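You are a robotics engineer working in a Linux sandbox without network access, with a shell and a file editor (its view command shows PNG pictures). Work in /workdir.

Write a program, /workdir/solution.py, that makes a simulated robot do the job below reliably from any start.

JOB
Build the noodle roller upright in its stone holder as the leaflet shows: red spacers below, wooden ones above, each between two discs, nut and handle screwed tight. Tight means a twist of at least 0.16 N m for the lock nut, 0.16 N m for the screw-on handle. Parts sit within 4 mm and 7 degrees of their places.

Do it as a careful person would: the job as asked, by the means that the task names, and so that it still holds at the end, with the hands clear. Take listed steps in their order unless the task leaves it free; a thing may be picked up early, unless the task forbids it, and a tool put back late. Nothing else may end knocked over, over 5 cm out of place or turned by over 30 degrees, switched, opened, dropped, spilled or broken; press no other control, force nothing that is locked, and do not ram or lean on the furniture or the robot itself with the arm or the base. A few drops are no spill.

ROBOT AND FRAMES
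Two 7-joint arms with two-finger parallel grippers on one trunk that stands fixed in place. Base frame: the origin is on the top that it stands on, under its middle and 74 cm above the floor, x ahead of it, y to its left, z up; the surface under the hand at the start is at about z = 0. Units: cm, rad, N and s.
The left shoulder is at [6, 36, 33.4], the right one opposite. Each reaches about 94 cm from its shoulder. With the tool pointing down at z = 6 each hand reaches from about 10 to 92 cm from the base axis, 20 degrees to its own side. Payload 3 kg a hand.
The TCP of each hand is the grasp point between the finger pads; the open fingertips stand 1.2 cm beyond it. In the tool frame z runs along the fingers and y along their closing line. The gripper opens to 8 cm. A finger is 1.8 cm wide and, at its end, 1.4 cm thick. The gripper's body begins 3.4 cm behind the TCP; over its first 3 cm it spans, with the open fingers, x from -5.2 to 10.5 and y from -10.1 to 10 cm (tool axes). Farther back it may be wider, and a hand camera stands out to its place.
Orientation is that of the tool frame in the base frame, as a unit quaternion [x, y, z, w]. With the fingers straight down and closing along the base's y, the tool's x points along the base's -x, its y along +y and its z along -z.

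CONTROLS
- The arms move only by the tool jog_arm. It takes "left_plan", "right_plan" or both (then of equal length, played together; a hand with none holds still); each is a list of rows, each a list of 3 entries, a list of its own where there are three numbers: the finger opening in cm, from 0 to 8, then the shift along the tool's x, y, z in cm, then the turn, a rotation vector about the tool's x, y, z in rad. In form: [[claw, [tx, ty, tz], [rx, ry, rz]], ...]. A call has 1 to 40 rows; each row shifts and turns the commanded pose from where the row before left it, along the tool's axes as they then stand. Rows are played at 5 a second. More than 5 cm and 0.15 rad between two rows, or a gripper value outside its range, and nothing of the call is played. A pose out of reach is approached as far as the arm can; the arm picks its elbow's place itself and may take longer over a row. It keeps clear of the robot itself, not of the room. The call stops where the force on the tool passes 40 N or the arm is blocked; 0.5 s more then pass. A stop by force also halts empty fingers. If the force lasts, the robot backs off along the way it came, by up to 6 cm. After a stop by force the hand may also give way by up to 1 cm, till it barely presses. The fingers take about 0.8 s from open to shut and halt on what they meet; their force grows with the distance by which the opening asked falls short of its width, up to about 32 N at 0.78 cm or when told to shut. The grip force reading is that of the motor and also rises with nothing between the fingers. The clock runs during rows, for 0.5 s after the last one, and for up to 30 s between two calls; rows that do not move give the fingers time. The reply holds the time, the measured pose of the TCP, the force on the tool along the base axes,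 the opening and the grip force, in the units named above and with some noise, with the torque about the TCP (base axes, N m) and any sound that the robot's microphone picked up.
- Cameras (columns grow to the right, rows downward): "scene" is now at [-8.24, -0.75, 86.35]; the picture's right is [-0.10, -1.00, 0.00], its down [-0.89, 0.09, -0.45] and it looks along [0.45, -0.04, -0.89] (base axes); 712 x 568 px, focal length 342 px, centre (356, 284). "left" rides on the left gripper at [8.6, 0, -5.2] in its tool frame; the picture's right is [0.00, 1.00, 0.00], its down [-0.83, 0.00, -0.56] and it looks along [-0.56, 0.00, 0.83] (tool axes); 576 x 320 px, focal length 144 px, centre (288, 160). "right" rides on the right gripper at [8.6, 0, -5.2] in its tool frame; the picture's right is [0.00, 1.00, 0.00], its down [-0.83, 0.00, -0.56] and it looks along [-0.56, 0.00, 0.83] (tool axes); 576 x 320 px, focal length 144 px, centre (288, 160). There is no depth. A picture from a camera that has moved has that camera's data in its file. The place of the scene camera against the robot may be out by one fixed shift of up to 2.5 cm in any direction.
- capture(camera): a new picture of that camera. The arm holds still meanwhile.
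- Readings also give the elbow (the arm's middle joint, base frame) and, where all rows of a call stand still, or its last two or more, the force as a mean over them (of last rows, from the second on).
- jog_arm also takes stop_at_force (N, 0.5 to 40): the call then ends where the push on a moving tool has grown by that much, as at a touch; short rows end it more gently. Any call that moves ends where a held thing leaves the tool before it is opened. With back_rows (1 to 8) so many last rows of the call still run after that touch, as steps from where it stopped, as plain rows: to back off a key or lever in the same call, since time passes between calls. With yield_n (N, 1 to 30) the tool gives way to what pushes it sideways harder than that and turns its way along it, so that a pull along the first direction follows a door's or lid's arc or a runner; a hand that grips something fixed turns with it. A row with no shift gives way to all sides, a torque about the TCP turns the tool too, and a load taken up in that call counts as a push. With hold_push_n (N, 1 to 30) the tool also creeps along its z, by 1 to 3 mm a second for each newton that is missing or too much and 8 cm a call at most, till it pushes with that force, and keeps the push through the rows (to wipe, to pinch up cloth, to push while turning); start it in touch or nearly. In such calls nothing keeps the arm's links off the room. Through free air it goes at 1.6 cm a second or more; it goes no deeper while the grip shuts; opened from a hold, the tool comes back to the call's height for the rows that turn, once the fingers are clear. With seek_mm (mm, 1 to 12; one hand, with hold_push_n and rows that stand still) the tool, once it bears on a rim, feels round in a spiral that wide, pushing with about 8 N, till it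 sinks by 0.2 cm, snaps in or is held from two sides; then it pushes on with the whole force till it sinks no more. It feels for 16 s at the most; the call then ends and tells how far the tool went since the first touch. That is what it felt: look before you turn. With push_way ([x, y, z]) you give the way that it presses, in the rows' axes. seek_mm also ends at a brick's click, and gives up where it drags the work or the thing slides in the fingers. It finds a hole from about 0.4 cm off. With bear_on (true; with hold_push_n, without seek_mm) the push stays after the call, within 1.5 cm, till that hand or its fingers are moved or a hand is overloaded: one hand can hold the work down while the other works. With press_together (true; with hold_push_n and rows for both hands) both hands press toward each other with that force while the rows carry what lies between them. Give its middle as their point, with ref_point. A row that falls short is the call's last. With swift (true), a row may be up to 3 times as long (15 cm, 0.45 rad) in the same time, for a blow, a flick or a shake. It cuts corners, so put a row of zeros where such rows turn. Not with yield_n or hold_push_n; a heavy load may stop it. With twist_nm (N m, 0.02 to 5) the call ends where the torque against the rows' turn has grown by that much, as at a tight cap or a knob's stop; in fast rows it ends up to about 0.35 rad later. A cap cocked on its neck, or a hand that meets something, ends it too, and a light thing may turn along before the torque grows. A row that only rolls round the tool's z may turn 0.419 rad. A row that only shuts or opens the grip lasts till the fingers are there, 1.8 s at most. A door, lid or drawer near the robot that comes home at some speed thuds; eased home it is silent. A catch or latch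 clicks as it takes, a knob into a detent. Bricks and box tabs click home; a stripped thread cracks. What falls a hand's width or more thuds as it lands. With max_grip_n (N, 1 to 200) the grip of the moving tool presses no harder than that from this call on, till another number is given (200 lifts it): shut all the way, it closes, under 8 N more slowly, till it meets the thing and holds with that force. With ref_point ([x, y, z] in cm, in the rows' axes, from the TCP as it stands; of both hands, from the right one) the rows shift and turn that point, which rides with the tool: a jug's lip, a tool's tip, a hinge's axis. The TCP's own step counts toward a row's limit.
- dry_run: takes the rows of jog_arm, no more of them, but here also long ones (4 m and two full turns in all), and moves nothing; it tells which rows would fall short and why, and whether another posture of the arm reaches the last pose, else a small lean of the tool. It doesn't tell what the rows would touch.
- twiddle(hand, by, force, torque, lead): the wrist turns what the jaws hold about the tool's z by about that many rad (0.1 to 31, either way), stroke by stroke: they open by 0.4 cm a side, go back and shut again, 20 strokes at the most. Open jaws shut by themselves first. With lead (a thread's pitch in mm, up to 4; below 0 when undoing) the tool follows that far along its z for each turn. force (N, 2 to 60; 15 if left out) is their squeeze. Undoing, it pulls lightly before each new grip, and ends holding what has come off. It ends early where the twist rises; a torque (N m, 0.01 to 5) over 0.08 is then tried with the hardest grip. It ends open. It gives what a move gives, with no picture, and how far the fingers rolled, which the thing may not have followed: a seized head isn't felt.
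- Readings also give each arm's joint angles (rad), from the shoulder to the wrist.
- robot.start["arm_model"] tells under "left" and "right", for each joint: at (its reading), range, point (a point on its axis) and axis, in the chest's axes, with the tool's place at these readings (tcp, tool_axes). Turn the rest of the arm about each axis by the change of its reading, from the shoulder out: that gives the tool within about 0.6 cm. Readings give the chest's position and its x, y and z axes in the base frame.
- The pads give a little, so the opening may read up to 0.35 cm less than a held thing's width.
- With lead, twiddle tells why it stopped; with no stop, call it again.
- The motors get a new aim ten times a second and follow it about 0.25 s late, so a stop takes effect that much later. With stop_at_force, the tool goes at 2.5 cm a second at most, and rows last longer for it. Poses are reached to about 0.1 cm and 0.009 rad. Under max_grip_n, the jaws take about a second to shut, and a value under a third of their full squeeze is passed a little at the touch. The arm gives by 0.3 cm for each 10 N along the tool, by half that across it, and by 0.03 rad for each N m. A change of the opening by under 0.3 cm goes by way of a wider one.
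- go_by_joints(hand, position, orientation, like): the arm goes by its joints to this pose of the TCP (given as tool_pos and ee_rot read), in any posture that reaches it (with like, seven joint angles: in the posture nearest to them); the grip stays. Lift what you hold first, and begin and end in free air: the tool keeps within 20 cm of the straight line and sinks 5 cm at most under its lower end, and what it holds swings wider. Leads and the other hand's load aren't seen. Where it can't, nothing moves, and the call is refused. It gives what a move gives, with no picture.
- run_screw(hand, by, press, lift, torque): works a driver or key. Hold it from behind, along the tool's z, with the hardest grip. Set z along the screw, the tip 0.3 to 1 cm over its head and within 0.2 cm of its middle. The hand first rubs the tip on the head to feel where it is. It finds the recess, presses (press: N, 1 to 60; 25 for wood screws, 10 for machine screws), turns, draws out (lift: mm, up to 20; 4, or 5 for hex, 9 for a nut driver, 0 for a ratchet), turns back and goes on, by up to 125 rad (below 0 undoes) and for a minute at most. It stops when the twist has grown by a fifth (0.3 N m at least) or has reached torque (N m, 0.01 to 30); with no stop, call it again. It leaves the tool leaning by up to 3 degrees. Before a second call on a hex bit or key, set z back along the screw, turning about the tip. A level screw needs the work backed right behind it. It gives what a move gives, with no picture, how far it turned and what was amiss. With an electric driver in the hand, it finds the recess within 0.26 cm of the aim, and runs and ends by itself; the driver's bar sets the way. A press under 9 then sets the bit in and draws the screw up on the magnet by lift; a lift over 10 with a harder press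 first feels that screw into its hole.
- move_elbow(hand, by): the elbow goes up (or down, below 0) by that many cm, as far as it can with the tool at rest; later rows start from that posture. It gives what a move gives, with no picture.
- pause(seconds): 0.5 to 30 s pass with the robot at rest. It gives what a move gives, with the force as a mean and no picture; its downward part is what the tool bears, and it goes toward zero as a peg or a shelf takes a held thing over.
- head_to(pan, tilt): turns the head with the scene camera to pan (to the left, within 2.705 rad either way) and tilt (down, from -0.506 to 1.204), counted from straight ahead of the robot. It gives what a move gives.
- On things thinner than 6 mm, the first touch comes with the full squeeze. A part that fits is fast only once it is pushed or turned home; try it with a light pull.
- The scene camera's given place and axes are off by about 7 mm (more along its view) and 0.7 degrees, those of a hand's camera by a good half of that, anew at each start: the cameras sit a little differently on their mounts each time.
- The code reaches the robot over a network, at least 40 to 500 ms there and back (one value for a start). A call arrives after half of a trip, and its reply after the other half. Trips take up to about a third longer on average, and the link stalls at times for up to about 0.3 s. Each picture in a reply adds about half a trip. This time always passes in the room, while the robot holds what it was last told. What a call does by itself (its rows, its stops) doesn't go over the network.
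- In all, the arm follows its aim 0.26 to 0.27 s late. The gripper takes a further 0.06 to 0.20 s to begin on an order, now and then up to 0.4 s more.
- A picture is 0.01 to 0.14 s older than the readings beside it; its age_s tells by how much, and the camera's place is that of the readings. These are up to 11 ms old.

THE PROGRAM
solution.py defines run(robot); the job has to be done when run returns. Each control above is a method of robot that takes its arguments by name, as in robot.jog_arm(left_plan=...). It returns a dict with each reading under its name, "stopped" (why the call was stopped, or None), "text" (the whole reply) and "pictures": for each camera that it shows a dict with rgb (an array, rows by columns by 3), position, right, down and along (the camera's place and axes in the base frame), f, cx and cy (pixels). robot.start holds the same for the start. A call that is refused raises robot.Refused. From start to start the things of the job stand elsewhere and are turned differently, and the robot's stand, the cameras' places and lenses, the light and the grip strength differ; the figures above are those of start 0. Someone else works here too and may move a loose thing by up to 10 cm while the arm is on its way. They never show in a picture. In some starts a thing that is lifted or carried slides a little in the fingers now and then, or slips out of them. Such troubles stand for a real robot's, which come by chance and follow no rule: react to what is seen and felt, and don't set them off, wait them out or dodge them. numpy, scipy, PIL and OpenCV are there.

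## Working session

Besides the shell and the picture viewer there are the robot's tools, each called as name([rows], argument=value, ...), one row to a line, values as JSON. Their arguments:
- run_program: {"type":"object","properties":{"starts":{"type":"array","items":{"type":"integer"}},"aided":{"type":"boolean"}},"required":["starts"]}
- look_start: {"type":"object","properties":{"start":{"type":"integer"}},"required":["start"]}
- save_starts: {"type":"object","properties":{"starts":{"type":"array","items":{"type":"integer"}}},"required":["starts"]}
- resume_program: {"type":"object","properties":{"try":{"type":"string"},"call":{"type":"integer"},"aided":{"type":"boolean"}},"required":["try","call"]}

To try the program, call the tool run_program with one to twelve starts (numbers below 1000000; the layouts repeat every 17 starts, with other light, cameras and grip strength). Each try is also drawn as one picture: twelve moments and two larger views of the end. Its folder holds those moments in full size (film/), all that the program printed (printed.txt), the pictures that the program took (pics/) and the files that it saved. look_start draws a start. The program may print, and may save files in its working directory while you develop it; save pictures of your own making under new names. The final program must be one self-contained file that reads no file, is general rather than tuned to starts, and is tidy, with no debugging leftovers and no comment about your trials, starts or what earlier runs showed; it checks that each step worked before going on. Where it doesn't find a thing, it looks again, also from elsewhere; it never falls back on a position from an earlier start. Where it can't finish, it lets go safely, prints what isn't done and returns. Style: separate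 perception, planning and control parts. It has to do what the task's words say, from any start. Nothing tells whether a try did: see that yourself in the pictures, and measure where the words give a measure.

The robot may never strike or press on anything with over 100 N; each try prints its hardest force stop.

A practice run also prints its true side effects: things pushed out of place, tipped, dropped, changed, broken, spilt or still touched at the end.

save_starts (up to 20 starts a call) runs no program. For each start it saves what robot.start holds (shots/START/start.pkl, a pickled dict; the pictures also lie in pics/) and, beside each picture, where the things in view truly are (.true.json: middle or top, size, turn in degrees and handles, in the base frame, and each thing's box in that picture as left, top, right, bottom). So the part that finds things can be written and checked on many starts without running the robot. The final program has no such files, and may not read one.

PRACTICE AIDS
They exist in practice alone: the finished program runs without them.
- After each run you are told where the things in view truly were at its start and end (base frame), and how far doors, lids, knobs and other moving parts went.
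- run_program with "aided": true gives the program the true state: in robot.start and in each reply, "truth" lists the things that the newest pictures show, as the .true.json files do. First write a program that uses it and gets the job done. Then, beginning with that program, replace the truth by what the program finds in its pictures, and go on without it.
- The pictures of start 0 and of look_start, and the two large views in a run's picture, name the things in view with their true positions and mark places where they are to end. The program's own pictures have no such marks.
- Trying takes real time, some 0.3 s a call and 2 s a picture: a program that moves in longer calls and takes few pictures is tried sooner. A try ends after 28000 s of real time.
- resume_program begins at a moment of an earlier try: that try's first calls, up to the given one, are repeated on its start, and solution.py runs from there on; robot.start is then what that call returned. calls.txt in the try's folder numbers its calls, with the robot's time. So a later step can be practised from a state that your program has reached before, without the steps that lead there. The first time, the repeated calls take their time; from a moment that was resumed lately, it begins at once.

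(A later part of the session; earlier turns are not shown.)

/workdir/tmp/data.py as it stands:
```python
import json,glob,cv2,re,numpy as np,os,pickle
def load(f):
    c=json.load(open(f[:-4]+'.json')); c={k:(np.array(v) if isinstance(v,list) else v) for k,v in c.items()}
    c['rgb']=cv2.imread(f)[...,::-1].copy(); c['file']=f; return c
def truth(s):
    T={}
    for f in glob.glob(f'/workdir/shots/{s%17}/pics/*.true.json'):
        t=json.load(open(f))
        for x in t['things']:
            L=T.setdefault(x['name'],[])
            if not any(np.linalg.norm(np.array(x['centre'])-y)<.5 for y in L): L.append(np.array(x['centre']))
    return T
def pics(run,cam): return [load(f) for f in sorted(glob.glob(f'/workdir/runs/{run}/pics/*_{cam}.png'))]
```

```bash
cd /workdir; cat src/c_plan.py
```

```text
# ======================================================================================
# Planning
# ======================================================================================

# Balls that enclose the links, as (link, x, y, z, radius) from the shoulder with all joints at 0.
LINK_BALLS = np.array(
    [(0, -3, 0, -27, 10.0), (0, 0, 0, -20, 7.0), (1, 0, 0, -12, 6.3), (1, 0, 0, -5, 6.3)]
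    + [(1, 0, y, 0, 6.3) for y in (-6.5, 0, 6.5)]
    + [(2, 0, 0, z, 6.3) for z in (8, 15)] + [(3, 1, 0, 22, 6.3)]
    + [(3, 8.25, y, 31.6, 6.3) for y in (-5, 0, 5)]
    + [(4, 3, 0, 38, 6.3), (4, 0, 0, 43, 6.2), (5, 0, 0, 49, 6.0)]
    + [(5, 0, s * y, z, r) for y, z, r in ((3, 55, 5), (7, 62, 4), (7, 70, 5.3)) for s in (-1, 1)]
    + [(6, 0, 0, 70, 5.4), (6, -8.8, 0, 66, 5.0), (6, -8.8, 0, 71, 5.0)]
    + [(7, -8.8, 0, 76, 4.9), (7, -8.8, 6, 77, 3.2)], float)
# Balls that enclose the gripper's body, its box and its camera, as (x, y, z, radius) in tool axes.
BODY_BALLS = np.array(
    [(0, y, -5.4, 2.25) for y in np.linspace(-8.2, 8.2, 9)]
    + [(0, y, -8.8, 2.9) for y in np.linspace(-7.6, 7.6, 5)]
    + [(-3.5, 0, -6.0, 2.7), (-3.5, 0, -7.5, 2.7), (9.6, 0, -6.6, 2.8), (5.5, 0, -8.4, 1.8)], float)
# The same for one finger, with y counted from its pad.
FINGER_BALLS = np.array([(-0.35, 0.7, 0.5, 0.72), (0.35, 0.7, 0.5, 0.72), (-0.35, 0.75, -0.4, 0.75),
                         (0.35, 0.75, -0.4, 0.75), (0, 1.45, -1.4, 1.1), (0, 1.8, -2.6, 1.2)])
MOUNT_RODS = (((0, 0, 0), (0, 0, 3), 5.8), ((-12, 0, 10), (3.5, 0, 10), 3.6), ((-1, 0, 10), (-16, 0, 90), 3.2))
# The room's fixed walls as wedges: the window ahead and the tall panel behind the left shoulder.
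WALLS = [(np.array([-EX]), np.array([-73.0])), (np.array([EX, -EY]), np.array([-9.0, -53.0]))]
NO_LOAD = np.zeros((0, 4))


def hand_balls(opening, load=NO_LOAD):
    """Balls of the gripper at this opening and of what it holds, in tool axes."""
    finger = FINGER_BALLS + (0, opening / 2, 0, 0)
    return np.vstack([BODY_BALLS, finger, finger * (1, -1, 1, 1), load])


class Kinematics:
    """One arm as a chain of turning joints; every method works on many postures at once."""

    def __init__(self, start, side):
        model = start["arm_model"][side]
        chest, axes = np.array(start["chest position"]), np.array(start["chest axes"]).T
        self.low, self.high = np.array(model["range"]).T
        self._set_chain(np.array(model["point"]) @ axes.T + chest, unit(np.array(model["axis"]) @ axes.T),
                        axes @ model["tcp"] + chest, axes @ np.array(model["tool_axes"]).T)
        tcp, tool_axes, points, joint_axes, _ = self.forward(-np.array([model["at"]]))
        self._set_chain(points[0], joint_axes[0], tcp[0], tool_axes[0])
        self.shoulder = self.points[0]

    def _set_chain(self, points, axes, tcp, tool_axes):
        self.points, self.axes, self.tcp = points, axes, tcp
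        self.tool_axes = Rotation.from_matrix(tool_axes).as_matrix()
        self.cross = np.array([np.cross(np.eye(3), axis) for axis in axes])

    def forward(self, q):
        """TCP, tool axes, joint points, joint axes and each link's motion."""
        R, t = np.tile(np.eye(3), (len(q), 1, 1)), np.zeros((len(q), 3))
        points, axes, links = [], [], [(R, t)]
        for angle, point, axis, K in zip(q.T[:, :, None, None], self.points, self.axes, self.cross):
            points.append(R @ point + t)
            axes.append(R @ axis)
            R = R @ (np.eye(3) + np.sin(angle) * K + (1 - np.cos(angle)) * (K @ K))
            t = points[-1] - R @ point
            links.append((R, t))
        return R @ self.tcp + t, R @ self.tool_axes, np.stack(points, 1), np.stack(axes, 1), links

    def pose(self, q):
        p, R = self.forward(np.array([q]))[:2]
        return Pose(p[0], R[0])

    def solve(self, p, R, q, steps=36):
        """Postures near the seeds `q` that reach the poses, eased away from the joints' ends."""
        q = np.array(q, float)
        for step in range(steps):
            tcp, tool_axes, points, axes, _ = self.forward(q)
            error = np.hstack([(p - tcp) / 30, turn_vector(R @ tool_axes.transpose(0, 2, 1))])
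            Jt = np.concatenate([np.cross(axes, tcp[:, None] - points) / 30, axes], 2)
            J = Jt.transpose(0, 2, 1)
            ease = np.maximum(self.low + 0.45 - q, 0) - np.maximum(q - self.high + 0.45, 0)
            ease = ease[..., None] * (0.6 if step < steps - 6 else 0.0)
            move = (ease + Jt @ np.linalg.solve(J @ Jt + 4e-4 * np.eye(6), error[..., None] - J @ ease))[..., 0]
            move *= np.minimum(1, 0.5 / np.abs(move).max(1, keepdims=True).clip(1e-9))
            q = np.clip(q + move, self.low + 0.02, self.high - 0.02)
        return q, np.linalg.norm(error, axis=1) < 1.5e-3

    def slack(self, q):
        return np.minimum(q - self.low, self.high - q).min(-1)

    def balls(self, q, hand):
        """Centres (postures, balls, 3) and radii of the links' balls followed by the hand's."""
        tcp, tool_axes, _, _, links = self.forward(q)
        centres = [links[int(link)][0] @ (self.shoulder + (x, y, z)) + links[int(link)][1]
                   for link, x, y, z, _ in LINK_BALLS]
        of_hand = hand[:, :3] @ tool_axes.transpose(0, 2, 1) + tcp[:, None]
        return np.concatenate([np.stack(centres, 1), of_hand], 1), np.r_[LINK_BALLS[:, 4], hand[:, 3]]


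def ball_gap(centres, radii, other_centres, other_radii):
    """Smallest gap between two sets of balls, for each posture."""
    squared = ((centres ** 2).sum(-1)[..., None] + (other_centres ** 2).sum(-1)[..., None, :]
               - 2 * centres @ np.swapaxes(other_centres, -1, -2))
    return (np.sqrt(squared.clip(0)) - radii[:, None] - other_radii).min((-1, -2))


@dataclass
class Room:
    """What a hand must keep off: rods (end, end, radius), drums (centre, radius, top) and wedges."""
    rods: list = field(default_factory=list)
    drums: list = field(default_factory=list)
    wedges: list = field(default_factory=list)

    def distance(self, points):
        """Distance to the nearest thing, the table left out."""
        gap = rod_distance(points, self.rods)
        for centre, radius, top in self.drums:
            out = np.hypot(points[..., 0] - centre[0], points[..., 1] - centre[1]) - radius
            over = points[..., 2] - top
            gap = np.minimum(gap, np.hypot(out.clip(0), over.clip(0)) + np.maximum(out, over).clip(None, 0))
        for normals, offsets in self.wedges + WALLS:
            gap = np.minimum(gap, (points @ normals.T - offsets).max(-1))
        return gap

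    def hand_gap(self, poses, hand):
        """Clearance of the hand alone in each pose; only the fingertips may come near the table."""
        centres = np.array([pose.to_base(hand[:, :3]) for pose in poses])
        above = (centres[..., 2] - hand[:, 3])[:, :len(BODY_BALLS)]
        gap = np.minimum(self.distance(centres), rod_distance(centres, MOUNT_RODS)) - hand[:, 3]
        return np.minimum(gap.min(1), above.min(1))


def room_of(layout, skip=None):
    """The room as the layout has it; while nothing is known, all below the leaflet's ridge is kept off."""
    if layout.holder is None:
        return Room(wedges=[(np.array([UP, -EX]), np.array([LEAFLET_HEIGHT + 1, -35.0]))])
    room = Room(drums=[(layout.holder.centre, HOLDER.radius, HOLDER.length)], wedges=[layout.leaflet])
    for thing in layout.others(skip):
        if thing.upright:
            room.drums.append((thing.centre, thing.kind.radius, thing.centre[2] + thing.kind.length / 2))
        else:
            room.rods += thing.rods()
    if layout.tip is not None:
        room.drums += [(layout.tip, DISC.radius, min(layout.stack_top(), SEATS[NUT])),
                       (layout.tip, NUT.radius, max(layout.stack_top(), TIP_HEIGHT))]
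    return room


@dataclass
class Move:
    """A pose to travel to, the pose that is then reached by jogging, and what speaks against them."""
    entry: Pose
    goal: Pose
    cost: float = 0.0
    thing: Thing = None


class Planner:
    """Postures and joint paths of one arm that keep clear of the room and of the robot itself."""
    LINK_MARGIN = 1.0

    def __init__(self, kinematics, room, hand, other_arm):
        self.kin, self.room, self.hand, self.other_arm = kinematics, room, hand, other_arm
        self.random = np.random.default_rng(0)

    def gaps(self, q, links_only=False):
        """Clearance of each posture from the room and from the robot."""
        centres, radii = self.kin.balls(q, self.hand)
        link = np.r_[LINK_BALLS[:, 0], np.full(len(self.hand), 8)]
        moving = link >= 2
        padded = (radii + self.LINK_MARGIN * (link < 8))[moving]
        from_room = np.minimum(self.room.distance(centres[:, moving]), centres[:, moving, 2]) - padded
        from_mount = (rod_distance(centres[:, moving], MOUNT_RODS) - radii[moving]).min(1) + 1.5
        base, fore, tip, hand = link <= 2, link == 5, link >= 6, link == 8
        from_robot = np.min([ball_gap(centres[:, tip], radii[tip], centres[:, base], radii[base]),
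                             ball_gap(centres[:, hand], radii[hand], centres[:, fore], radii[fore]) + 4,
                             ball_gap(centres[:, moving], radii[moving], *self.other_arm), from_mount], 0)
        return from_room[:, (link[moving] < 8) | (not links_only)].min(1), from_robot

    def postures(self, poses, near, tries=24):
        """Postures that reach the poses with the elbow up, and for each the number of its pose."""
        seeds = self.random.uniform(self.kin.low, self.kin.high, (len(poses), tries, 7))
        p = np.repeat([pose.p for pose in poses], tries, 0)
        R = np.repeat([pose.R for pose in poses], tries, 0)
        bearing = np.arctan2(*(p - self.kin.shoulder).T[1::-1]).reshape(-1, tries) * self.kin.axes[0, 2]
        seeds[..., 0] = bearing + self.random.normal(0, 0.6, bearing.shape)
        seeds[..., 1:4] = self.random.normal((0.3, 0, 2.3), (0.4, 0.6, 0.4), bearing.shape + (3,))
        seeds[:, 0] = near
        q, reached = self.kin.solve(p, R, seeds.reshape(-1, 7))
        reached &= self.kin.forward(q)[2][:, 3, 2] > self.kin.shoulder[2] - 2
        return q[reached], np.repeat(np.arange(len(poses)), tries)[reached]

    def ranked(self, moves, now, wrist=None):
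        """(move, posture at its entry), the best first; `wrist` is a wished angle of the last joint."""
        moves = sorted(moves, key=lambda move: move.cost)[:70]
        q, k = self.postures([move.entry for move in moves], now, 14 if len(moves) > 8 else 40) if moves else ((), ())
        if not len(q):
            return []
        goals = [moves[i].goal for i in k]
        ends, reached = self.kin.solve(np.array([goal.p for goal in goals]), np.array([goal.R for goal in goals]), q, 14)
        from_room, from_robot = self.gaps(q)
        links, at_end = self.gaps(ends, links_only=True)
        from_robot, slack = np.minimum(from_robot, at_end), np.minimum(self.kin.slack(q), self.kin.slack(ends))
        merit = (np.minimum(from_room, links + 2).clip(None, 4) / 4 + from_robot.clip(None, 7) / 4
                 + 4 * slack.clip(None, 0.4) - 0.12 * np.linalg.norm(q - now, axis=1) - [moves[i].cost for i in k])
        if wrist is not None:
            merit -= np.abs(q[:, 6] - wrist)
        usable = reached & (from_room > 0.8) & (links > -0.5) & (from_robot > 1.5) & (slack > 0.06)
        order = [i for i in np.argsort(-merit) if usable[i]]
        fresh = [i for n, i in enumerate(order[:80])
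                 if not any(k[j] == k[i] and np.abs(q[j] - q[i]).max() < 0.6 for j in order[:n])]
        return [(moves[k[i]], q[i]) for i in fresh]

    def _line(self, a, b):
        return np.linspace(a, b, int(np.abs(b - a).max() / 0.045) + 2)

    def _spare(self, q, ends, berth):
        """Clearance beyond what a path needs: `berth` in the open, less near its two ends."""
        from_room, from_robot = self.gaps(q)
        away = np.linalg.norm(self.kin.forward(q)[0][:, None] - ends[0], axis=-1)
        need = np.minimum(berth, (ends[1] - 0.3 + 0.3 * (away - 3).clip(0)).min(1))
        return np.minimum(from_room - need, from_robot - min(2.5, ends[2].min() - 0.4))

    def _free(self, a, b, ends, berth):
        line = self._line(a, b)
        return all(self._spare(part, ends, berth).min() >= 0 for part in (line[2::5], line) if len(part))

    def _vias(self, a, b, ends, berth, count=110):
        """Clear postures scattered round the way from a to b, the shortest detours first."""
        share = self.random.choice([0.0, 0.25, 0.5, 0.75, 1.0], count)[:, None]
        seeds = a + share * (b - a) + self.random.normal(0, 0.12, (count, 7))
        p, R = self.kin.forward(seeds)[:2]
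        lifted, _ = self.kin.solve(p + self.random.normal((0, 0, 10), (6, 6, 8), (count, 3)), R, seeds, 8)
        scattered = np.clip(seeds + self.random.normal(0, 0.4, (count, 7)), self.kin.low + 0.1, self.kin.high - 0.1)
        vias = np.vstack([lifted, scattered])
        vias = vias[(self._spare(vias, ends, berth) > 0.5) & (self.kin.slack(vias) > 0.08)]
        return vias[np.argsort(np.linalg.norm(vias - a, axis=1) + np.linalg.norm(vias - b, axis=1))]

    def path(self, a, b, berth):
        """Postures after `a`, ending with `b`, joined by clear straight lines; None if none is found."""
        ends = (self.kin.forward(np.array([a, b]))[0], *self.gaps(np.array([a, b])))
        if self._free(a, b, ends, berth):
            return self._hops(a, b)
        from_a, to_b = [], []
        for via in self._vias(a, b, ends, berth)[:70]:
            first, second = self._free(a, via, ends, berth), self._free(via, b, ends, berth)
            if first and second:
                return self._hops(a, via) + self._hops(via, b)
            pairs = [(via, other) for other in to_b[:4] if first] + [(other, via) for other in from_a[:4] if second]
            for one, two in pairs:
                if self._free(one, two, ends, berth):
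                    return self._hops(a, one) + self._hops(one, two) + self._hops(two, b)
            from_a += [via] * first
            to_b += [via] * second
        return None

    def _hops(self, a, b):
        """Cuts a joint line into pieces whose TCP stays as near to straight as go_by_joints asks."""
        tcp = self.kin.forward(self._line(a, b))[0]
        chord = tcp[-1] - tcp[0]
        along = np.clip((tcp - tcp[0]) @ chord / max(chord @ chord, 1e-6), 0, 1)
        bow = np.linalg.norm(tcp - tcp[0] - along[:, None] * chord, axis=1).max()
        if bow < 15 and tcp[:, 2].min() > min(tcp[0, 2], tcp[-1, 2]) - 3.5:
            return [b]
        return self._hops(a, (a + b) / 2) + self._hops((a + b) / 2, b)



YAWS = np.arange(12) * np.pi / 6
HOVER = 7.0
CAMERA, GAZE = np.array([8.6, 0, -5.2]), unit([-0.47, 0, 0.88])     # in tool axes
OPENINGS = {DISC: 6.8, SPINDLE: 3.5}
RESTS = {"left": ((42, 36, 33), -1.92), "right": ((42, -46, 33), 1.75)}


def opening_for(kind):
    return OPENINGS.get(kind, 4.8)


def load_of(held):
    """Balls round a held thing, in tool axes."""
    return np.array([(*point, radius) for start, end, radius in held.rods()
                     for point in np.linspace(start, end, int(np.linalg.norm(end - start) / 1.5) + 2)]
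                    if held.kind is not DISC else [(*point, 0.6) for point in held.ring(0, 2.0, 10)])


def rest_moves(side):
    """Poses out of the other arm's way from which the camera overlooks the table."""
    place, yaw = RESTS[side]
    poses = [(Pose(place + rise * UP, pointing_down(yaw + swing)), 4 * abs(swing) + 0.1 * rise)
             for swing in (0, -0.3, 0.3) for rise in (0, 5, 12)]
    return [Move(pose, pose, cost) for pose, cost in poses]


def view_moves(target, yaw, distance, room, lean=0.0):
    """Poses from which the camera sees a point from about that far, looking toward about `yaw`."""
    moves = []
    for swing in (0, -0.4, 0.4):
        R = pointing_down(yaw + swing, lean)
        for farther in (0, 4, 10, 22):
            for shift in (0 * EX, -5 * EX, 5 * EX, 6 * EY, -6 * EY):
                pose = Pose(target + shift - R @ (CAMERA + (distance + farther) * GAZE), R)
                moves.append(Move(pose, pose, abs(swing) + 0.1 * farther + 0.12 * np.linalg.norm(shift)))
    gaps = room.hand_gap([move.goal for move in moves], hand_balls(8.0))
    return [move for move, gap in zip(moves, gaps) if gap > 4.5]


def grasp_pose(thing, R):
    """The pose in which a tool with these axes takes a loose thing from above."""
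    if not thing.upright:
        point = thing.centre + {SPINDLE: 2.0, HANDLE: 1.0}.get(thing.kind, 0.0) * thing.axis
        return Pose(np.r_[point[:2], max(point[2] + 0.2, 1.4)], R)
    above = 2.0 if thing.kind is HANDLE else max(0.5, (1.3 if thing.kind is DISC else 1.4) - thing.centre[2])
    return Pose(thing.centre - above * R[:, 2], R)


def grasp_moves(layout, kind):
    """Ways to take one of the loose parts of a kind, with the camera toward the upper end of a lying one."""
    moves = []
    for thing in (thing for thing in layout.loose if thing.kind is kind):
        if thing.upright:
            leans = (0, -0.15, 0.15, -0.3, 0.3) if kind is DISC and thing.centre[2] > 1 else (0, -0.12, 0.12)
            options = [(pointing_down(yaw, lean), 5 * abs(lean)) for yaw in YAWS for lean in leans]
        else:
            yaw = np.arctan2(-thing.axis[1], -thing.axis[0])
            options = [(pointing_down(yaw + flip, lean), 5 * abs(lean)) for lean in (0, -0.15, 0.15)
                       for flip in ((0,) if kind in (SPINDLE, HANDLE) else (0, np.pi))]
        poses = [grasp_pose(thing, R) for R, _ in options]
        room, hand = room_of(layout, thing), hand_balls(opening_for(kind))
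        gaps = np.min([room.hand_gap([pose.moved(rise * UP) for pose in poses], hand) for rise in (0, 2, 4)], 0)
        aloft = [room_of(layout).hand_gap([pose.moved(rise * UP) for pose in poses], hand) for rise in (HOVER, 2 * HOVER)]
        for pose, (_, cost), gap, low, high in zip(poses, options, gaps, *aloft):
            if gap > -0.1:
                cost += 3 * max(1.2 - gap, 0)
                moves += [Move(pose.moved(HOVER * UP), pose, cost, thing)] * int(low > 3)
                moves += [Move(pose.moved(2 * HOVER * UP), pose, cost + 0.6, thing)] * int(high > 2)
    return moves


def upright_moves(held, foot, rise, sink):
    """Poses that hold a thing upright with its foot `rise` above a point, to be lowered to `sink` below it."""
    level_tool = abs(held.axis[0]) > 0.7
    R = pointing_sideways(0.0, 0.0) if level_tool else pointing_down(0.0)
    R = turn_onto(R @ held.axis, UP) @ R
    poses = [Pose(foot - turn(yaw * UP) @ R @ held.foot, turn(yaw * UP) @ R) for yaw in np.arange(24) * np.pi / 12]
    return [Move(pose.moved((rise + more) * UP), pose.moved(-sink * UP), 0.3 * more)
            for pose in poses[::1 if level_tool else 2] for more in (0, 3)]


def clear_moves(moves, room, hand, least):
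    """The moves at whose goals the hand keeps off the room, the tight ones made dearer."""
    gaps = room.hand_gap([move.goal for move in moves], hand)
    return [Move(move.entry, move.goal, move.cost + max(least + 2.5 - gap, 0), move.thing)
            for move, gap in zip(moves, gaps) if gap > least]


def steadying_moves(layout):
    """Ways to take the standing spindle's grip between the holder and the first disc."""
    moves = []
    for bearing in np.radians(np.arange(-10, 141, 10)):
        R = pointing_sideways(bearing, np.radians(15))
        pose = Pose(np.r_[layout.tip[:2], 7.1] - 0.85 * R[:, 2], R)
        moves += [Move(pose.moved(-back * heading(bearing)), pose, 0.8 * abs(bearing - 1.5) + 0.1 * back) for back in (6, 9)]
    around = room_of(layout)
    around.drums = around.drums[1:-2]
    return clear_moves(moves, around, hand_balls(5.0), -0.5)
```

```bash
cd /workdir; cat src/d_act.py; cat src/z_dev.py; cat tmp/lib.py
```

```text
# ======================================================================================
# Control
# ======================================================================================

STILL = [0.0, 0.0, 0.0]


class Setback(Exception):
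    """A step has gone wrong and may be tried again."""


class Rig:
    """The robot, its latest readings and its two arms."""

    def __init__(self, robot):
        self.robot, self.readings = robot, robot.start
        self.left, self.right = self.arms = [Arm(self, side) for side in SIDES]

    def call(self, control, **arguments):
        self.readings = getattr(self.robot, control)(**arguments)
        return self.readings["stopped"]


class Arm:
    """One arm. `aim` is the pose last commanded; `held` is the thing in its fingers, in tool axes."""

    def __init__(self, rig, side):
        self.rig, self.side, self.kin = rig, side, Kinematics(rig.robot.start, side)
        self.aim, self.claw, self.held, self.mount = self.pose, 8.0, None, np.zeros(6)

    def read(self, name):
        return np.array(self.rig.readings[f"{self.side}_{name}"], float)

    @property
    def pose(self):
        return Pose(self.read("tool_pos"), Rotation.from_quat(self.read("ee_rot")).as_matrix())

    @property
    def joints(self):
        return self.read("joint angles")

    @property
    def width(self):
        return float(self.read("grip_width"))

    @property
    def other(self):
        return self.rig.right if self is self.rig.left else self.rig.left

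    def hand(self):
        return hand_balls(self.width, load_of(self.held) if self.held else NO_LOAD)

    def balls(self, hand):
        centres, radii = self.kin.balls(self.joints[None], hand)
        return centres[0], radii

    def look(self):
        shot = self.rig.robot.capture(camera=self.side)["pictures"][self.side]
        balls = [arm.balls(hand_balls(arm.width)) for arm in self.rig.arms]
        return Picture(shot, self.mount, [np.concatenate(part) for part in zip(*balls)])

    def jog(self, rows, goal, **options):
        """Plays rows that end at `goal`; tells whether the call was cut short."""
        stopped = self.rig.call("jog_arm", **{f"{self.side}_plan": rows}, **options)
        self.aim = self.pose if stopped else goal
        self.check_hold()
        return bool(stopped)

    def check_hold(self):
        if self.held and abs(self.width - 2 * self.held.kind.radius + 0.12) > 0.3 + 0.12 * self.held.kind.radius:
            kind, self.held = self.held.kind, None
            raise Setback(f"the {kind.name} is not in the fingers")

    def line(self, goal, step=3.0, **options):
        shift, spin = goal.p - self.aim.p, turn_vector(self.aim.R.T @ goal.R)
        count = int(max(1, np.ceil(np.linalg.norm(shift) / step), np.ceil(np.linalg.norm(spin) / 0.14)))
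        rows = [[self.claw, (shift @ self.aim.R @ turn(spin * k / count) / count).tolist(), (spin / count).tolist()]
                for k in range(count)]
        return self.jog(rows + [[self.claw, STILL, STILL]], goal, **options)

    def shift(self, vector, step=3.0, **options):
        return self.line(self.aim.moved(vector), step, **options)

    def feel(self, vector, force=5.0):
        """Goes slowly and stops at a touch; tells whether there was one."""
        return self.shift(vector, 0.45, stop_at_force=force)

    def settle(self, point, target, tolerance=0.06):
        """Nudges the tool until a point of it, in tool axes, is at the target."""
        for _ in range(3):
            error = target - self.pose.to_base(point)
            if np.linalg.norm(error) < tolerance:
                return
            if self.shift(error):
                raise Setback("the hand was stopped")

    def grip(self, opening, rows=2):
        self.claw = opening
        self.jog([[opening, STILL, STILL]] * rows, self.aim)

    def release(self, opening):
        self.held = None
        self.grip(opening, 3)

    def roll(self, angle, advance=0.0, rate=0.3, still=0, **options):
        """Turns about the tool's z while going along it; tells whether the call was cut short."""
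        count = int(np.ceil(abs(angle) / rate))
        rows = [[self.claw, [0.0, 0.0, advance / count], [0.0, 0.0, angle / count]]] * count
        goal = Pose(self.aim.p + advance * self.aim.R[:, 2], self.aim.R @ turn(angle * UP))
        return self.jog(rows + [[self.claw, STILL, STILL]] * still, goal, **options)

    def hop(self, posture, pose):
        """Goes by the joints, in halves where the robot refuses the whole way; tells whether it got there."""
        try:
            stopped = self.rig.call("go_by_joints", hand=self.side, position=pose.p.tolist(), like=posture.tolist(),
                                    orientation=Rotation.from_matrix(pose.R).as_quat().tolist())
        except self.rig.robot.Refused:
            halfway = (posture + self.joints) / 2
            return (np.abs(posture - halfway).max() > 0.15
                    and self.hop(halfway, self.kin.pose(halfway)) and self.hop(posture, pose))
        self.aim = self.pose if stopped else pose
        self.check_hold()
        if stopped:
            raise Setback(f"the {self.side} arm was stopped on its way")
        return True

    def travel(self, moves, room, wrist=None):
        """Goes to the entry of the best move that can be reached, and returns that move; else None."""
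        planner = Planner(self.kin, room, self.hand(), self.other.balls(self.other.hand()))
        for move, posture in planner.ranked(moves, self.joints, wrist)[:12]:
            if np.linalg.norm(move.entry.p - self.pose.p) + 30 * np.abs(move.entry.R - self.pose.R).max() < 0.5:
                return move
            path = planner.path(self.joints, posture, 5.0) or planner.path(self.joints, posture, 2.5)
            if path and all(self.hop(via, move.entry if via is path[-1] else self.kin.pose(via)) for via in path):
                return move
        return None

    def reach(self, moves, room, purpose, wrist=None):
        move = self.travel(moves, room, wrist)
        if move is None:
            raise Setback(f"the {self.side} arm finds no way to {purpose}")
        return move




# ---------------- development only ----------------
import pickle, time, traceback, builtins, os
np.set_printoptions(suppress=True,linewidth=220,precision=2)
LOG=open('log.txt','w'); DEV=dict(n=0,t=0,truth=[],looks=[],job=None)
def log(*a): builtins.print(f"[{DEV['n']} {DEV['t']}]",*a,file=LOG,flush=True)
def print(*a): log('PRINT',*a); builtins.print(f"[{DEV['n']} {DEV['t']}]",*a)
NAMES={DISC:'fluted disc',RED:'short spacer',WOOD:'long spacer',NUT:'lock nut',HANDLE:'screw-on handle',HOLDER:'stone holder',SPINDLE:'roller spindle'}
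def tru(t):
    c=[x for x in DEV['truth'] if x['name']==NAMES.get(t.kind)]
    if not c: return ''
    x=min(c,key=lambda x:np.linalg.norm(np.array(x['centre'])-t.centre)); return f"true{x['centre']} tilt {x['tilt']} err{t.centre-x['centre']}"
def ts(t): return 'None' if t is None else f"{t.kind.name} {t.centre} {'' if abs(t.axis[2]-1)<1e-6 else t.axis}"
class Proxy:
    def __init__(s,r): s.r=r; s.start=r.start; s.Refused=r.Refused
    def __getattr__(s,name):
        def f(**kw):
            DEV['n']+=1
            try: r=getattr(s.r,name)(**kw)
            except s.Refused as e:
                log('REFUSED',name,kw.get('hand'),np.array(kw.get('position',0)),str(e)[:150]); raise
            DEV['t']=r.get('t',DEV['t'])
            if name=='capture':
                DEV['truth']=r.get('truth',[]); return r
            side=kw.get('hand') or ('left' if 'left_plan' in kw else 'right')
            extra=[l[:170] for l in r['text'].split('\n') if not l.startswith(('t:','left_','right_','chest','head','left joints','right joints'))]
            log(' ',side[0],name[:3],len(kw.get(side+'_plan',[])) or '',{k:v for k,v in kw.items() if k in('stop_at_force','twist_nm')} or '',r[side+'_tool_pos'],'F',r[side+'_wrist_force'],'Tz',r[side+'_wrist_torque'][2],'w',r[side+'_grip_width'],'q7',r[side+'_joint angles'][6],extra or '')
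            return r
        return f
def wrap(owner,name,after):
    g=owner[name] if isinstance(owner,dict) else getattr(owner,name)
    def f(*a,**k):
        t=time.process_time(); r=g(*a,**k); after(r,time.process_time()-t,*a,**k); return r
    owner.__setitem__(name,f) if isinstance(owner,dict) else setattr(owner,name,f)
G=globals()
def _look(r,dt,arm):
    r.n=DEV['n']; DEV['looks'].append(dict(n=DEV['n'],side=arm.side,mount=arm.mount.copy(),pose=(arm.pose.p,arm.pose.R),balls=[np.concatenate(p) for p in zip(*[a.balls(hand_balls(a.width)) for a in arm.rig.arms])],truth=DEV['truth'],held=arm.held and (arm.held.kind.name,arm.held.centre.copy(),arm.held.axis.copy()),tip=DEV['job'].layout.tip))
    log('LOOK',arm.side)
wrap(Arm,'look',_look)
def _survey(r,dt,L,high,low=()):
    log(f'SURVEY {r} {dt:.1f}s pics {len(high)}+{len(low)} missing',{k.name:v for k,v in L.missing().items()},ts(L.holder),L.leaflet and L.leaflet[1])
    for t in L.loose: log('      ',ts(t),tru(t))
wrap(Layout,'survey',_survey)
wrap(G,'calibrate',lambda r,dt,*a: log(f'CALIB {dt:.1f}s',[(a.mount[:3],np.degrees(a.mount[3:])) for a in DEV['job'].rig.arms]))
wrap(G,'find_near',lambda r,dt,t,*a: log('NEAR',ts(r),'moved',r and r.centre-t.centre,tru(r or t)))
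def _tip(r,dt,tip,P,d):
    c=[x for x in DEV['truth'] if x['name']=='roller spindle']
    log('TIP',r,'moved',None if r is None else r-tip,c and (c[0]['centre'],c[0]['tilt'],c[0]['yaw']))
wrap(G,'find_tip',_tip)
wrap(G,'find_held',lambda r,dt,h,pose,P: log('HELD',ts(h),'->',r and r.centre-h.centre,tru((r or h).carried(pose))))
wrap(Layout,'shows_on_top',lambda r,dt,L,P,k: log('ONTOP',k.name,r))
wrap(Layout,'disturbed',lambda r,dt,L,P: r and log('DISTURBED'))
wrap(Arm,'travel',lambda r,dt,arm,moves,*a,**k: log(f'TRAVEL {arm.side} {dt:.1f}s of {len(moves)} cost',r and round(r.cost,2),'q',arm.joints))
wrap(Job,'sight_spindle',lambda r,dt,J,arm: log('SPINDLE in hand',ts(arm.held),tru(arm.held.carried(arm.pose)),ts(J.layout.holder),tru(J.layout.holder)))
_init=Job.__init__
def init(s,robot): _init(s,robot); DEV['job']=s
Job.__init__=init
_attempt=Job.attempt
def attempt(s,name,step):
    log('STEP',name); r=_attempt(s,name,step); pickle.dump(DEV['looks'],open('looks.pkl','wb'))
    if STOP_AFTER and STOP_AFTER in name: raise SystemError('stop')
    return r
Job.attempt=attempt
_run=run
def run(robot):
    t=time.time()
    try: _run(Proxy(robot))
    except Exception: print(traceback.format_exc()[-900:]); pickle.dump(DEV['looks'],open('looks.pkl','wb'))
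    print('real',round(time.time()-t))
import sys,os,time; sys.path.insert(0,'/workdir/tmp')
from data import *
for f in ('a_head','b_see','c_plan'): exec(compile(open(f'/workdir/src/{f}.py').read(),f,'exec'))
np.set_printoptions(suppress=True,linewidth=200,precision=2)
CAM=Pose(np.array([8.6,0,-5.2]),np.array([[0,1,0],[-.83,0,-.56],[-.56,0,.83]]).T)
CAM.R=Rotation.from_matrix(CAM.R).as_matrix()
def tool_of(c):
    R=np.array([c['right'],c['down'],c['along']]).T@CAM.R.T
    return Pose(c['position']-R@CAM.p,R)
def mk(c,mount,opening=8):
    T=tool_of(c); b=hand_balls(opening)
    P=Picture(c,mount,(T.to_base(b[:,:3]),b[:,3])); P.file=c['file']; P.tool=T; P.raw=c['rgb']; return P
KN={'fluted disc':DISC,'short spacer':RED,'long spacer':WOOD,'lock nut':NUT,'screw-on handle':HANDLE,'stone holder':HOLDER}
ZC={DISC:2.2,RED:.625,WOOD:1.25,NUT:.55,HANDLE:4,HOLDER:2.5}
def things(s):
    return [Thing(KN[k],np.array([c[0],c[1],ZC[KN[k]]])) for k,L in truth(s).items() if k in KN for c in L]
def tile(P,thing,sg=None,half=None,size=200):
    px,n,rim=outline(P,thing); c=P.project(thing.centre)
    sh=0 if sg is None else sg.pixel-c
    half=half or max(np.abs(px-c).max()*1.4,10); k=size/2/half
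    M=np.array([[k,0,size/2-k*c[0]],[0,k,size/2-k*c[1]]])
    im=cv2.warpAffine(np.ascontiguousarray(P.raw[...,::-1]),M,(size,size),flags=cv2.INTER_CUBIC)
    im=np.clip(im*1.3,0,255).astype('u1')
    for p in px+sh: cv2.circle(im,tuple((M@np.r_[p,1]).round().astype(int).tolist()),1,(255,0,255),-1) if 0 else im.__setitem__(tuple(np.clip((M@np.r_[p,1]).round().astype(int),0,size-1)[::-1]),(255,0,255))
    cv2.putText(im,os.path.basename(P.file)[:-4]+('' if sg is None else f' {sg.support:.2f}'),(2,12),0,.4,(0,255,255))
    return im
def mont(ims,cols,out='/workdir/tmp/a.png'):
    ims=list(ims)
    while len(ims)%cols: ims.append(np.zeros_like(ims[0]))
    cv2.imwrite(out,np.vstack([np.hstack(ims[k:k+cols]) for k in range(0,len(ims),cols)]))
KINDS={k.name:k for k in (DISC,RED,WOOD,NUT,HANDLE,SPINDLE,HOLDER)}
def looks(run,pick=lambda l:True):
    L=pickle.load(open(f'/workdir/runs/{run}/looks.pkl','rb')); last={l['side']:l['mount'] for l in L}
    fs=sorted(f for f in glob.glob(f'/workdir/runs/{run}/pics/*.png') if not os.path.basename(f).startswith('000')); out=[]
    fs.sort(key=lambda f:int(os.path.basename(f).split('_')[0]))
    for l,f in zip(L,fs):
        l['pose']=Pose(*l['pose']); l['held']=l['held'] and Thing(KINDS[l['held'][0]],*l['held'][1:])
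        if not pick(l): continue
        assert l['side'] in f,(f,l['side'])
        c=load(f); P=Picture(c,last[l['side']],l['balls']); P.file=f; P.raw=c['rgb']; P.l=l; P.run=run; out.append(P)
    return out
def true(P,name): return [x for x in P.l['truth'] if x['name']==name]
```

```bash
cd /workdir; cat src/e_job.py
```

```text
# ======================================================================================
# The job
# ======================================================================================

ATTEMPTS = 5
VIEWS = ((np.pi, 29.0), (-np.pi / 2, 20.0), (0.0, 24.0), (np.pi / 2, 19.0))    # yaw and distance
TRIALS = ((0, 0), (0, 0), (0.22, 0), (-0.22, 0), (0, 0.22), (0, -0.22), (0.45, 0), (-0.45, 0),
          (0.3, 0.3), (-0.3, 0.3), (0.3, -0.3), (-0.3, -0.3))                  # offsets over a hole
WRIST_START, STROKE = 0.8, np.pi
SNUG, TIGHT, ENOUGH = 0.1, 0.28, 0.2                                           # twists in N m


class Job:
    def __init__(self, robot):
        self.rig, self.layout = Rig(robot), Layout()
        self.left, self.right = self.rig.arms
        self.taken_at = {}          # for an arm with a part, the pose in which it took it
        self.steadying = None       # the move by which the right hand holds the spindle
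        self.unscrewed = None       # the part that sits on the thread and is not tight yet

    def steps(self):
        """What is to be done, in order."""
        return ([("finding the parts", self.first_look), ("standing the spindle in the holder", self.stand_spindle)]
                + [(f"part {number} of the stack ({kind.name})", lambda number=number: self.stack(number))
                   for number, kind in enumerate(STACK, 1)]
                + [(f"screwing the {kind.name} tight", lambda kind=kind: self.screw_on(kind)) for kind in (NUT, HANDLE)]
                + [("the last check", self.finish)])

    def attempt(self, name, step):
        """Does a step; after a setback it clears the hands, looks at everything again and starts over."""
        for attempt in range(ATTEMPTS):
            try:
                if attempt:
                    self.clear_hands()
                    self.look_around()
                step()
                return True
            except (Setback, self.rig.robot.Refused) as setback:
                print(f"Setback in {name}: {setback}")
        return False

    @property
    def room(self):
        return room_of(self.layout)

    # ---- Looking

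    def rest(self, arm):
        arm.reach(rest_moves(arm.side), self.room, "its rest")

    def first_look(self):
        if self.layout.holder is None:
            for arm in self.rig.arms:
                arm.shift(max(38 - arm.pose.p[2], 0) * UP)
            self.look_around()
        if self.layout.missing():
            self.look_around()

    def look_around(self):
        """Looks from both rests and then from several sides; the views also trim the cameras' mounts."""
        layout = self.layout
        for arm in self.rig.arms:
            self.rest(arm)
        if not layout.survey([arm.look() for arm in self.rig.arms]):
            raise Setback("the leaflet or the holder is not to be seen")
        high, low = [], []
        for arm, sign in zip(self.rig.arms, (1, -1)):
            own = [thing.centre for thing in layout.loose if sign * (thing.centre[1] - layout.holder.centre[1]) > 0]
            spot = np.mean(own + [layout.holder.centre + 14 * sign * EY] * 3, 0)
            for yaw, distance in VIEWS:
                if arm.travel(view_moves(spot, yaw, distance, self.room), self.room):
                    low.append(arm.look())
            self.rest(arm)
            high.append(arm.look())
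        if layout.tip is None:
            layout.survey(high, low)
            marks = [thing for thing in layout.loose if thing.upright and thing.kind in (DISC, RED, WOOD)]
            calibrate(marks + [layout.holder], high + low, [layout.leaflet])
        layout.survey(high, low)

    # ---- Taking and putting back

    def fetch(self, kind, arms):
        """Takes a loose part of this kind with the first of the arms that gets to one."""
        layout = self.layout
        for arm in arms:
            if layout.disturbed(arm.look()):
                raise Setback("a part is no longer where it was")
            arm.grip(opening_for(kind), 1)
            move = arm.travel(grasp_moves(layout, kind), self.room)
            if move:
                self.take(arm, move)
                return arm
            self.rest(arm)
        raise Setback(f"no {kind.name} is within reach")

    def take(self, arm, move):
        layout, name = self.layout, move.thing.kind.name
        if arm.pose.p[2] > move.goal.p[2] + HOVER + 1 and arm.feel((move.goal.p[2] + HOVER - arm.aim.p[2]) * UP):
            raise Setback(f"something is in the way above the {name}")
        picture = arm.look()
        thing = find_near(move.thing, [picture], layout.wedges(), layout.others(move.thing))
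        if thing is None or np.linalg.norm(thing.centre - move.thing.centre) > 1.5 or layout.disturbed(picture):
            raise Setback(f"the {name} or a part beside it is no longer where it was")
        thing.axis = thing.axis * np.sign(thing.axis @ move.thing.axis)
        goal = grasp_pose(thing, turn_onto(move.thing.axis, thing.axis) @ move.goal.R)
        arm.line(Pose(np.r_[goal.p[:2], arm.aim.p[2]], goal.R))
        if arm.feel(goal.p - arm.aim.p, 6.0):
            raise Setback(f"the fingers met something beside the {name}")
        arm.settle(np.zeros(3), goal.p, 0.12)
        pose = self.taken_at[arm.side] = arm.pose
        arm.grip(0.0)
        arm.held = thing.carried(pose.inverse())
        arm.held.axis[1] = 0.0
        arm.held.axis = unit(arm.held.axis) * (np.sign(arm.held.axis[0]) if not thing.upright else 1.0)
        arm.held.centre[1] = 0.0
        layout.loose.remove(move.thing)
        arm.check_hold()
        arm.shift(HOVER * UP, 1.8)

    def put_back(self, arm):
        pose, kind = self.taken_at[arm.side], arm.held.kind
        arm.reach([Move(pose.moved(rise * UP), pose, 0.1 * rise) for rise in (HOVER, 2 * HOVER)], self.room,
                  f"put the {kind.name} back")
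        arm.feel(pose.p - arm.aim.p)
        arm.release(opening_for(kind))
        arm.shift(HOVER * UP)

    def back_off(self, arm):
        """Draws a hand that is near something away from it."""
        if self.room.hand_gap([arm.pose], arm.hand())[0] < 3 or arm.pose.p[2] < 6:
            level_tool = abs(arm.pose.R[2, 2]) < 0.7 and not arm.held
            arm.feel(6 * (-unit(arm.pose.R[:, 2] * (1, 1, 0)) if level_tool else UP), 15.0)

    def clear_hands(self):
        """Leaves both hands open, empty and away from things."""
        self.steadying = None
        for arm in self.rig.arms:
            if not arm.held:
                arm.grip(max(arm.claw, 4.8), 3)
            self.back_off(arm)
        for arm in self.rig.arms:
            if arm.held:
                self.put_back(arm)

    # ---- The spindle

    def stand_spindle(self):
        layout = self.layout
        if layout.tip is not None:
            return
        arm = self.fetch(SPINDLE, self.rig.arms)
        mouth = layout.holder.centre + HOLDER.length / 2 * UP
        moves = upright_moves(arm.held, mouth, 4.0, HOLDER.length - BORE_FLOOR)
        arm.reach(clear_moves(moves, self.room, hand_balls(arm.width), 0.5), self.room, "the holder")
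        self.sight_spindle(arm)
        mouth = layout.holder.centre + HOLDER.length / 2 * UP
        held = arm.held.carried(arm.pose)
        arm.line(arm.aim.turned(turn_vector(turn_onto(held.axis, UP)), held.foot))
        for offset in TRIALS[1:]:
            arm.settle(arm.held.foot, mouth + 1.6 * np.r_[offset, 0] + 0.8 * UP)
            arm.feel((BORE_FLOOR - mouth[2] - 1.6) * UP, 6.0)
            if arm.held.carried(arm.pose).foot[2] < BORE_FLOOR + 1.0:
                break
            arm.shift(1.0 * UP)
        else:
            raise Setback("the spindle does not go into the holder")
        layout.tip = np.r_[arm.held.carried(arm.pose).centre[:2], TIP_HEIGHT]
        arm.release(4.0)
        self.back_off(arm)
        self.rest(arm)
        self.sight_tip(arm)

    def sight_spindle(self, arm):
        """Has the other hand's camera look at the holder and at the grip that hangs over it."""
        layout, watcher, pictures = self.layout, arm.other, []
        sign = 1 if watcher is self.right else -1
        for bearing in (sign * 0.75, sign * 1.85):
            if watcher.travel(view_moves(layout.holder.centre + 6 * UP, bearing, 27.0, self.room, 0.4), self.room):
                pictures.append(watcher.look())
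        self.rest(watcher)
        held = arm.held.carried(arm.pose)
        grip = locate(held.piece(GRIP, GRIP_AT), pictures, np.diag([1.2, 1.2, 0.5]))
        holder = locate(layout.holder, pictures, level(0.4))
        if grip is None or holder is None:
            raise Setback("the holder or the spindle's grip is not where it should be")
        pinch = held.centre + ((arm.pose.p - held.centre) @ held.axis) * held.axis
        axis = unit(pinch - grip.centre)
        layout.holder = holder
        arm.held = Thing(SPINDLE, grip.centre - GRIP_AT * axis, axis).carried(arm.pose.inverse())

    def sight_tip(self, arm):
        """Finds the standing spindle's tip from above, from two sides."""
        layout, pictures = self.layout, []
        for yaw in (-np.pi / 2, np.pi) if arm is self.left else (np.pi / 2, np.pi):
            if arm.travel(view_moves(layout.tip, yaw, 13.5, self.room), self.room):
                pictures.append(arm.look())
        self.rest(arm)
        tip = find_tip(layout.tip, pictures, 0.8)
        if tip is None:
            layout.tip = None
            raise Setback("the spindle does not stand in the holder")
        layout.tip = tip

    # ---- Discs and spacers

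    def slide_on(self, arm, depth, enough):
        """Lowers the held part `depth` over the tip; it is on once it has sunk by `enough`."""
        layout, kind = self.layout, arm.held.kind
        move = arm.reach(upright_moves(arm.held, layout.tip, 3.2, depth), self.room, "the spindle's tip")
        for number, offset in enumerate(TRIALS):
            if number < 2:
                arm.settle(arm.held.foot, layout.tip + 3.0 * UP, 0.5)
                picture, pose = arm.look(), arm.pose
                tip, held = find_tip(layout.tip, [picture], 0.25), find_held(arm.held, pose, picture)
                if tip is None and number:
                    raise Setback("the spindle's tip is not where it was")
                layout.tip, arm.held = layout.tip if tip is None else tip, held or arm.held
            sideways = move.goal.R[:, 1]
            arm.settle(arm.held.foot, layout.tip + offset[0] * np.cross(UP, sideways) + offset[1] * sideways + 0.8 * UP)
            arm.feel(-(0.8 + depth) * UP, 4.0)
            sunk = layout.tip[2] - arm.held.carried(arm.pose).foot[2]
            if sunk > enough:
                return
            if sunk < -0.15:
                arm.held = arm.held.at(arm.held.centre + sunk * arm.held.axis)
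            arm.shift(0.8 * UP)
        raise Setback(f"the {kind.name} does not go over the tip")

    def stack(self, number):
        layout, kind = self.layout, STACK[number - 1]
        if len(layout.mounted) >= number:
            return
        sides = [thing.centre[1] - layout.holder.centre[1] for thing in layout.loose if thing.kind is kind]
        arm = self.fetch(kind, self.rig.arms[::1 if sides and np.median(sides) > -6 else -1])
        self.slide_on(arm, 1.5 + kind.length / 2, 1.1)
        arm.release(opening_for(kind))
        self.back_off(arm)
        arrived = layout.shows_on_top(arm.look(), kind)
        if not arrived:
            self.look_around()
            arrived = layout.missing()[kind] > 0
        if not arrived:
            raise Setback(f"the {kind.name} has fallen beside the spindle")
        layout.mounted.append(kind)
        self.rest(arm)

    # ---- Nut and handle

    def steady(self):
        """The right hand takes the spindle's grip so that it cannot turn along."""
        arm = self.right
        arm.grip(5.0, 1)
        move = arm.reach(steadying_moves(self.layout), self.room, "the spindle's grip")
        way = unit(move.goal.p - move.entry.p)
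        if arm.feel(move.goal.p - 2 * way - arm.aim.p):
            raise Setback("the hand met something beside the holder")
        arm.settle(np.zeros(3), move.goal.p - 2 * way)
        if arm.feel(2 * way, 4.0):
            raise Setback("the hand met something beside the spindle's grip")
        arm.settle(np.zeros(3), move.goal.p, 0.1)
        arm.grip(0.0)
        if abs(arm.width - 2.5) > 0.35:
            raise Setback("the fingers do not hold the spindle's grip")
        self.steadying = move

    def screw_on(self, kind):
        layout, arm = self.layout, self.left
        if kind in layout.mounted and self.unscrewed is None:
            return
        if self.unscrewed is None:
            self.fetch(kind, [arm])
            if not self.steadying:
                self.rest(arm)
                self.steady()
            depth = TIP_HEIGHT - (SEATS[kind] + TRAVEL - kind.length / 2)
            self.slide_on(arm, depth + 0.5, 0.6 * depth)
            self.unscrewed = Thing(kind, arm.held.carried(arm.pose).centre)
            layout.mounted.append(kind)
            arm.release(4.8)
            self.back_off(arm)
        if not self.steadying:
            self.steady()
        self.screw_down(arm)
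        self.unscrewed = None
        self.rest(arm)

    def screw_down(self, arm):
        """Turns the part on the thread, stroke by stroke, until it is home and tight."""
        part = self.unscrewed
        kind, above = part.kind, 2.0 if part.kind is HANDLE else 0.85
        poses = [Pose(part.centre + above * UP, pointing_down(yaw)) for yaw in np.arange(24) * np.pi / 12]
        move = arm.reach([Move(pose.moved(HOVER * UP), pose) for pose in poses], self.room,
                         f"the {kind.name}", WRIST_START)
        seen = locate(part, [arm.look()], level(0.15))
        if seen is None:
            self.layout.mounted.remove(kind)
            self.unscrewed = None
            raise Setback(f"the {kind.name} does not sit on the thread")
        if arm.feel(move.goal.p - arm.aim.p):
            raise Setback(f"the fingers met something beside the {kind.name}")
        for _ in range(24):
            arm.settle(above * UP, part.centre, 0.12)
            arm.grip(0.0)
            if abs(arm.width - 2 * kind.radius) > 0.5:
                raise Setback(f"the fingers miss the {kind.name}")
            start, advance = arm.aim, np.clip(part.centre[2] - SEATS[kind], 0.0, PITCH * STROKE / (2 * np.pi))
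            snug = arm.roll(STROKE, advance, twist_nm=SNUG)
            part.centre = part.centre - advance * UP
            tight = snug and self.tighten(arm)
            arm.grip(4.0, 2)
            if tight:
                break
            turned = turn_vector(start.R.T @ arm.aim.R @ turn(-STROKE / 2 * UP))[2] + STROKE / 2
            arm.roll(-turned, rate=0.4)
        else:
            raise Setback(f"the {kind.name} does not come tight")
        arm.shift(HOVER * UP)
        seen = locate(part.at([*part.centre[:2], SEATS[kind]]), [arm.look()], [0.4 * UP, 0.03 * EX, 0.03 * EY])
        if seen and seen.centre[2] > SEATS[kind] + 0.5:
            raise Setback(f"the {kind.name} is tight above its seat")

    def tighten(self, arm):
        """Turns on in small steps until the twist is well over what is asked; tells whether it got there."""
        twists = []
        for _ in range(12):
            arm.roll(0.05, rate=0.025, still=5)
            twists.append(arm.read("wrist_torque")[2])
            if len(twists) > 1 and np.mean(twists[-2:]) > TIGHT:
                return True
        return np.mean(twists[-4:]) > ENOUGH

    def finish(self):
        self.clear_hands()
        for arm in self.rig.arms:
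            self.rest(arm)


def run(robot):
    job = Job(robot)
    steps = job.steps()
    for number, (name, step) in enumerate(steps):
        if not job.attempt(name, step):
            job.attempt("letting go", job.clear_hands)
            print("Not done: " + "; ".join(name for name, _ in steps[number:]))
            return
    print("The roller stands in its holder, with the nut and the handle tight.")
```

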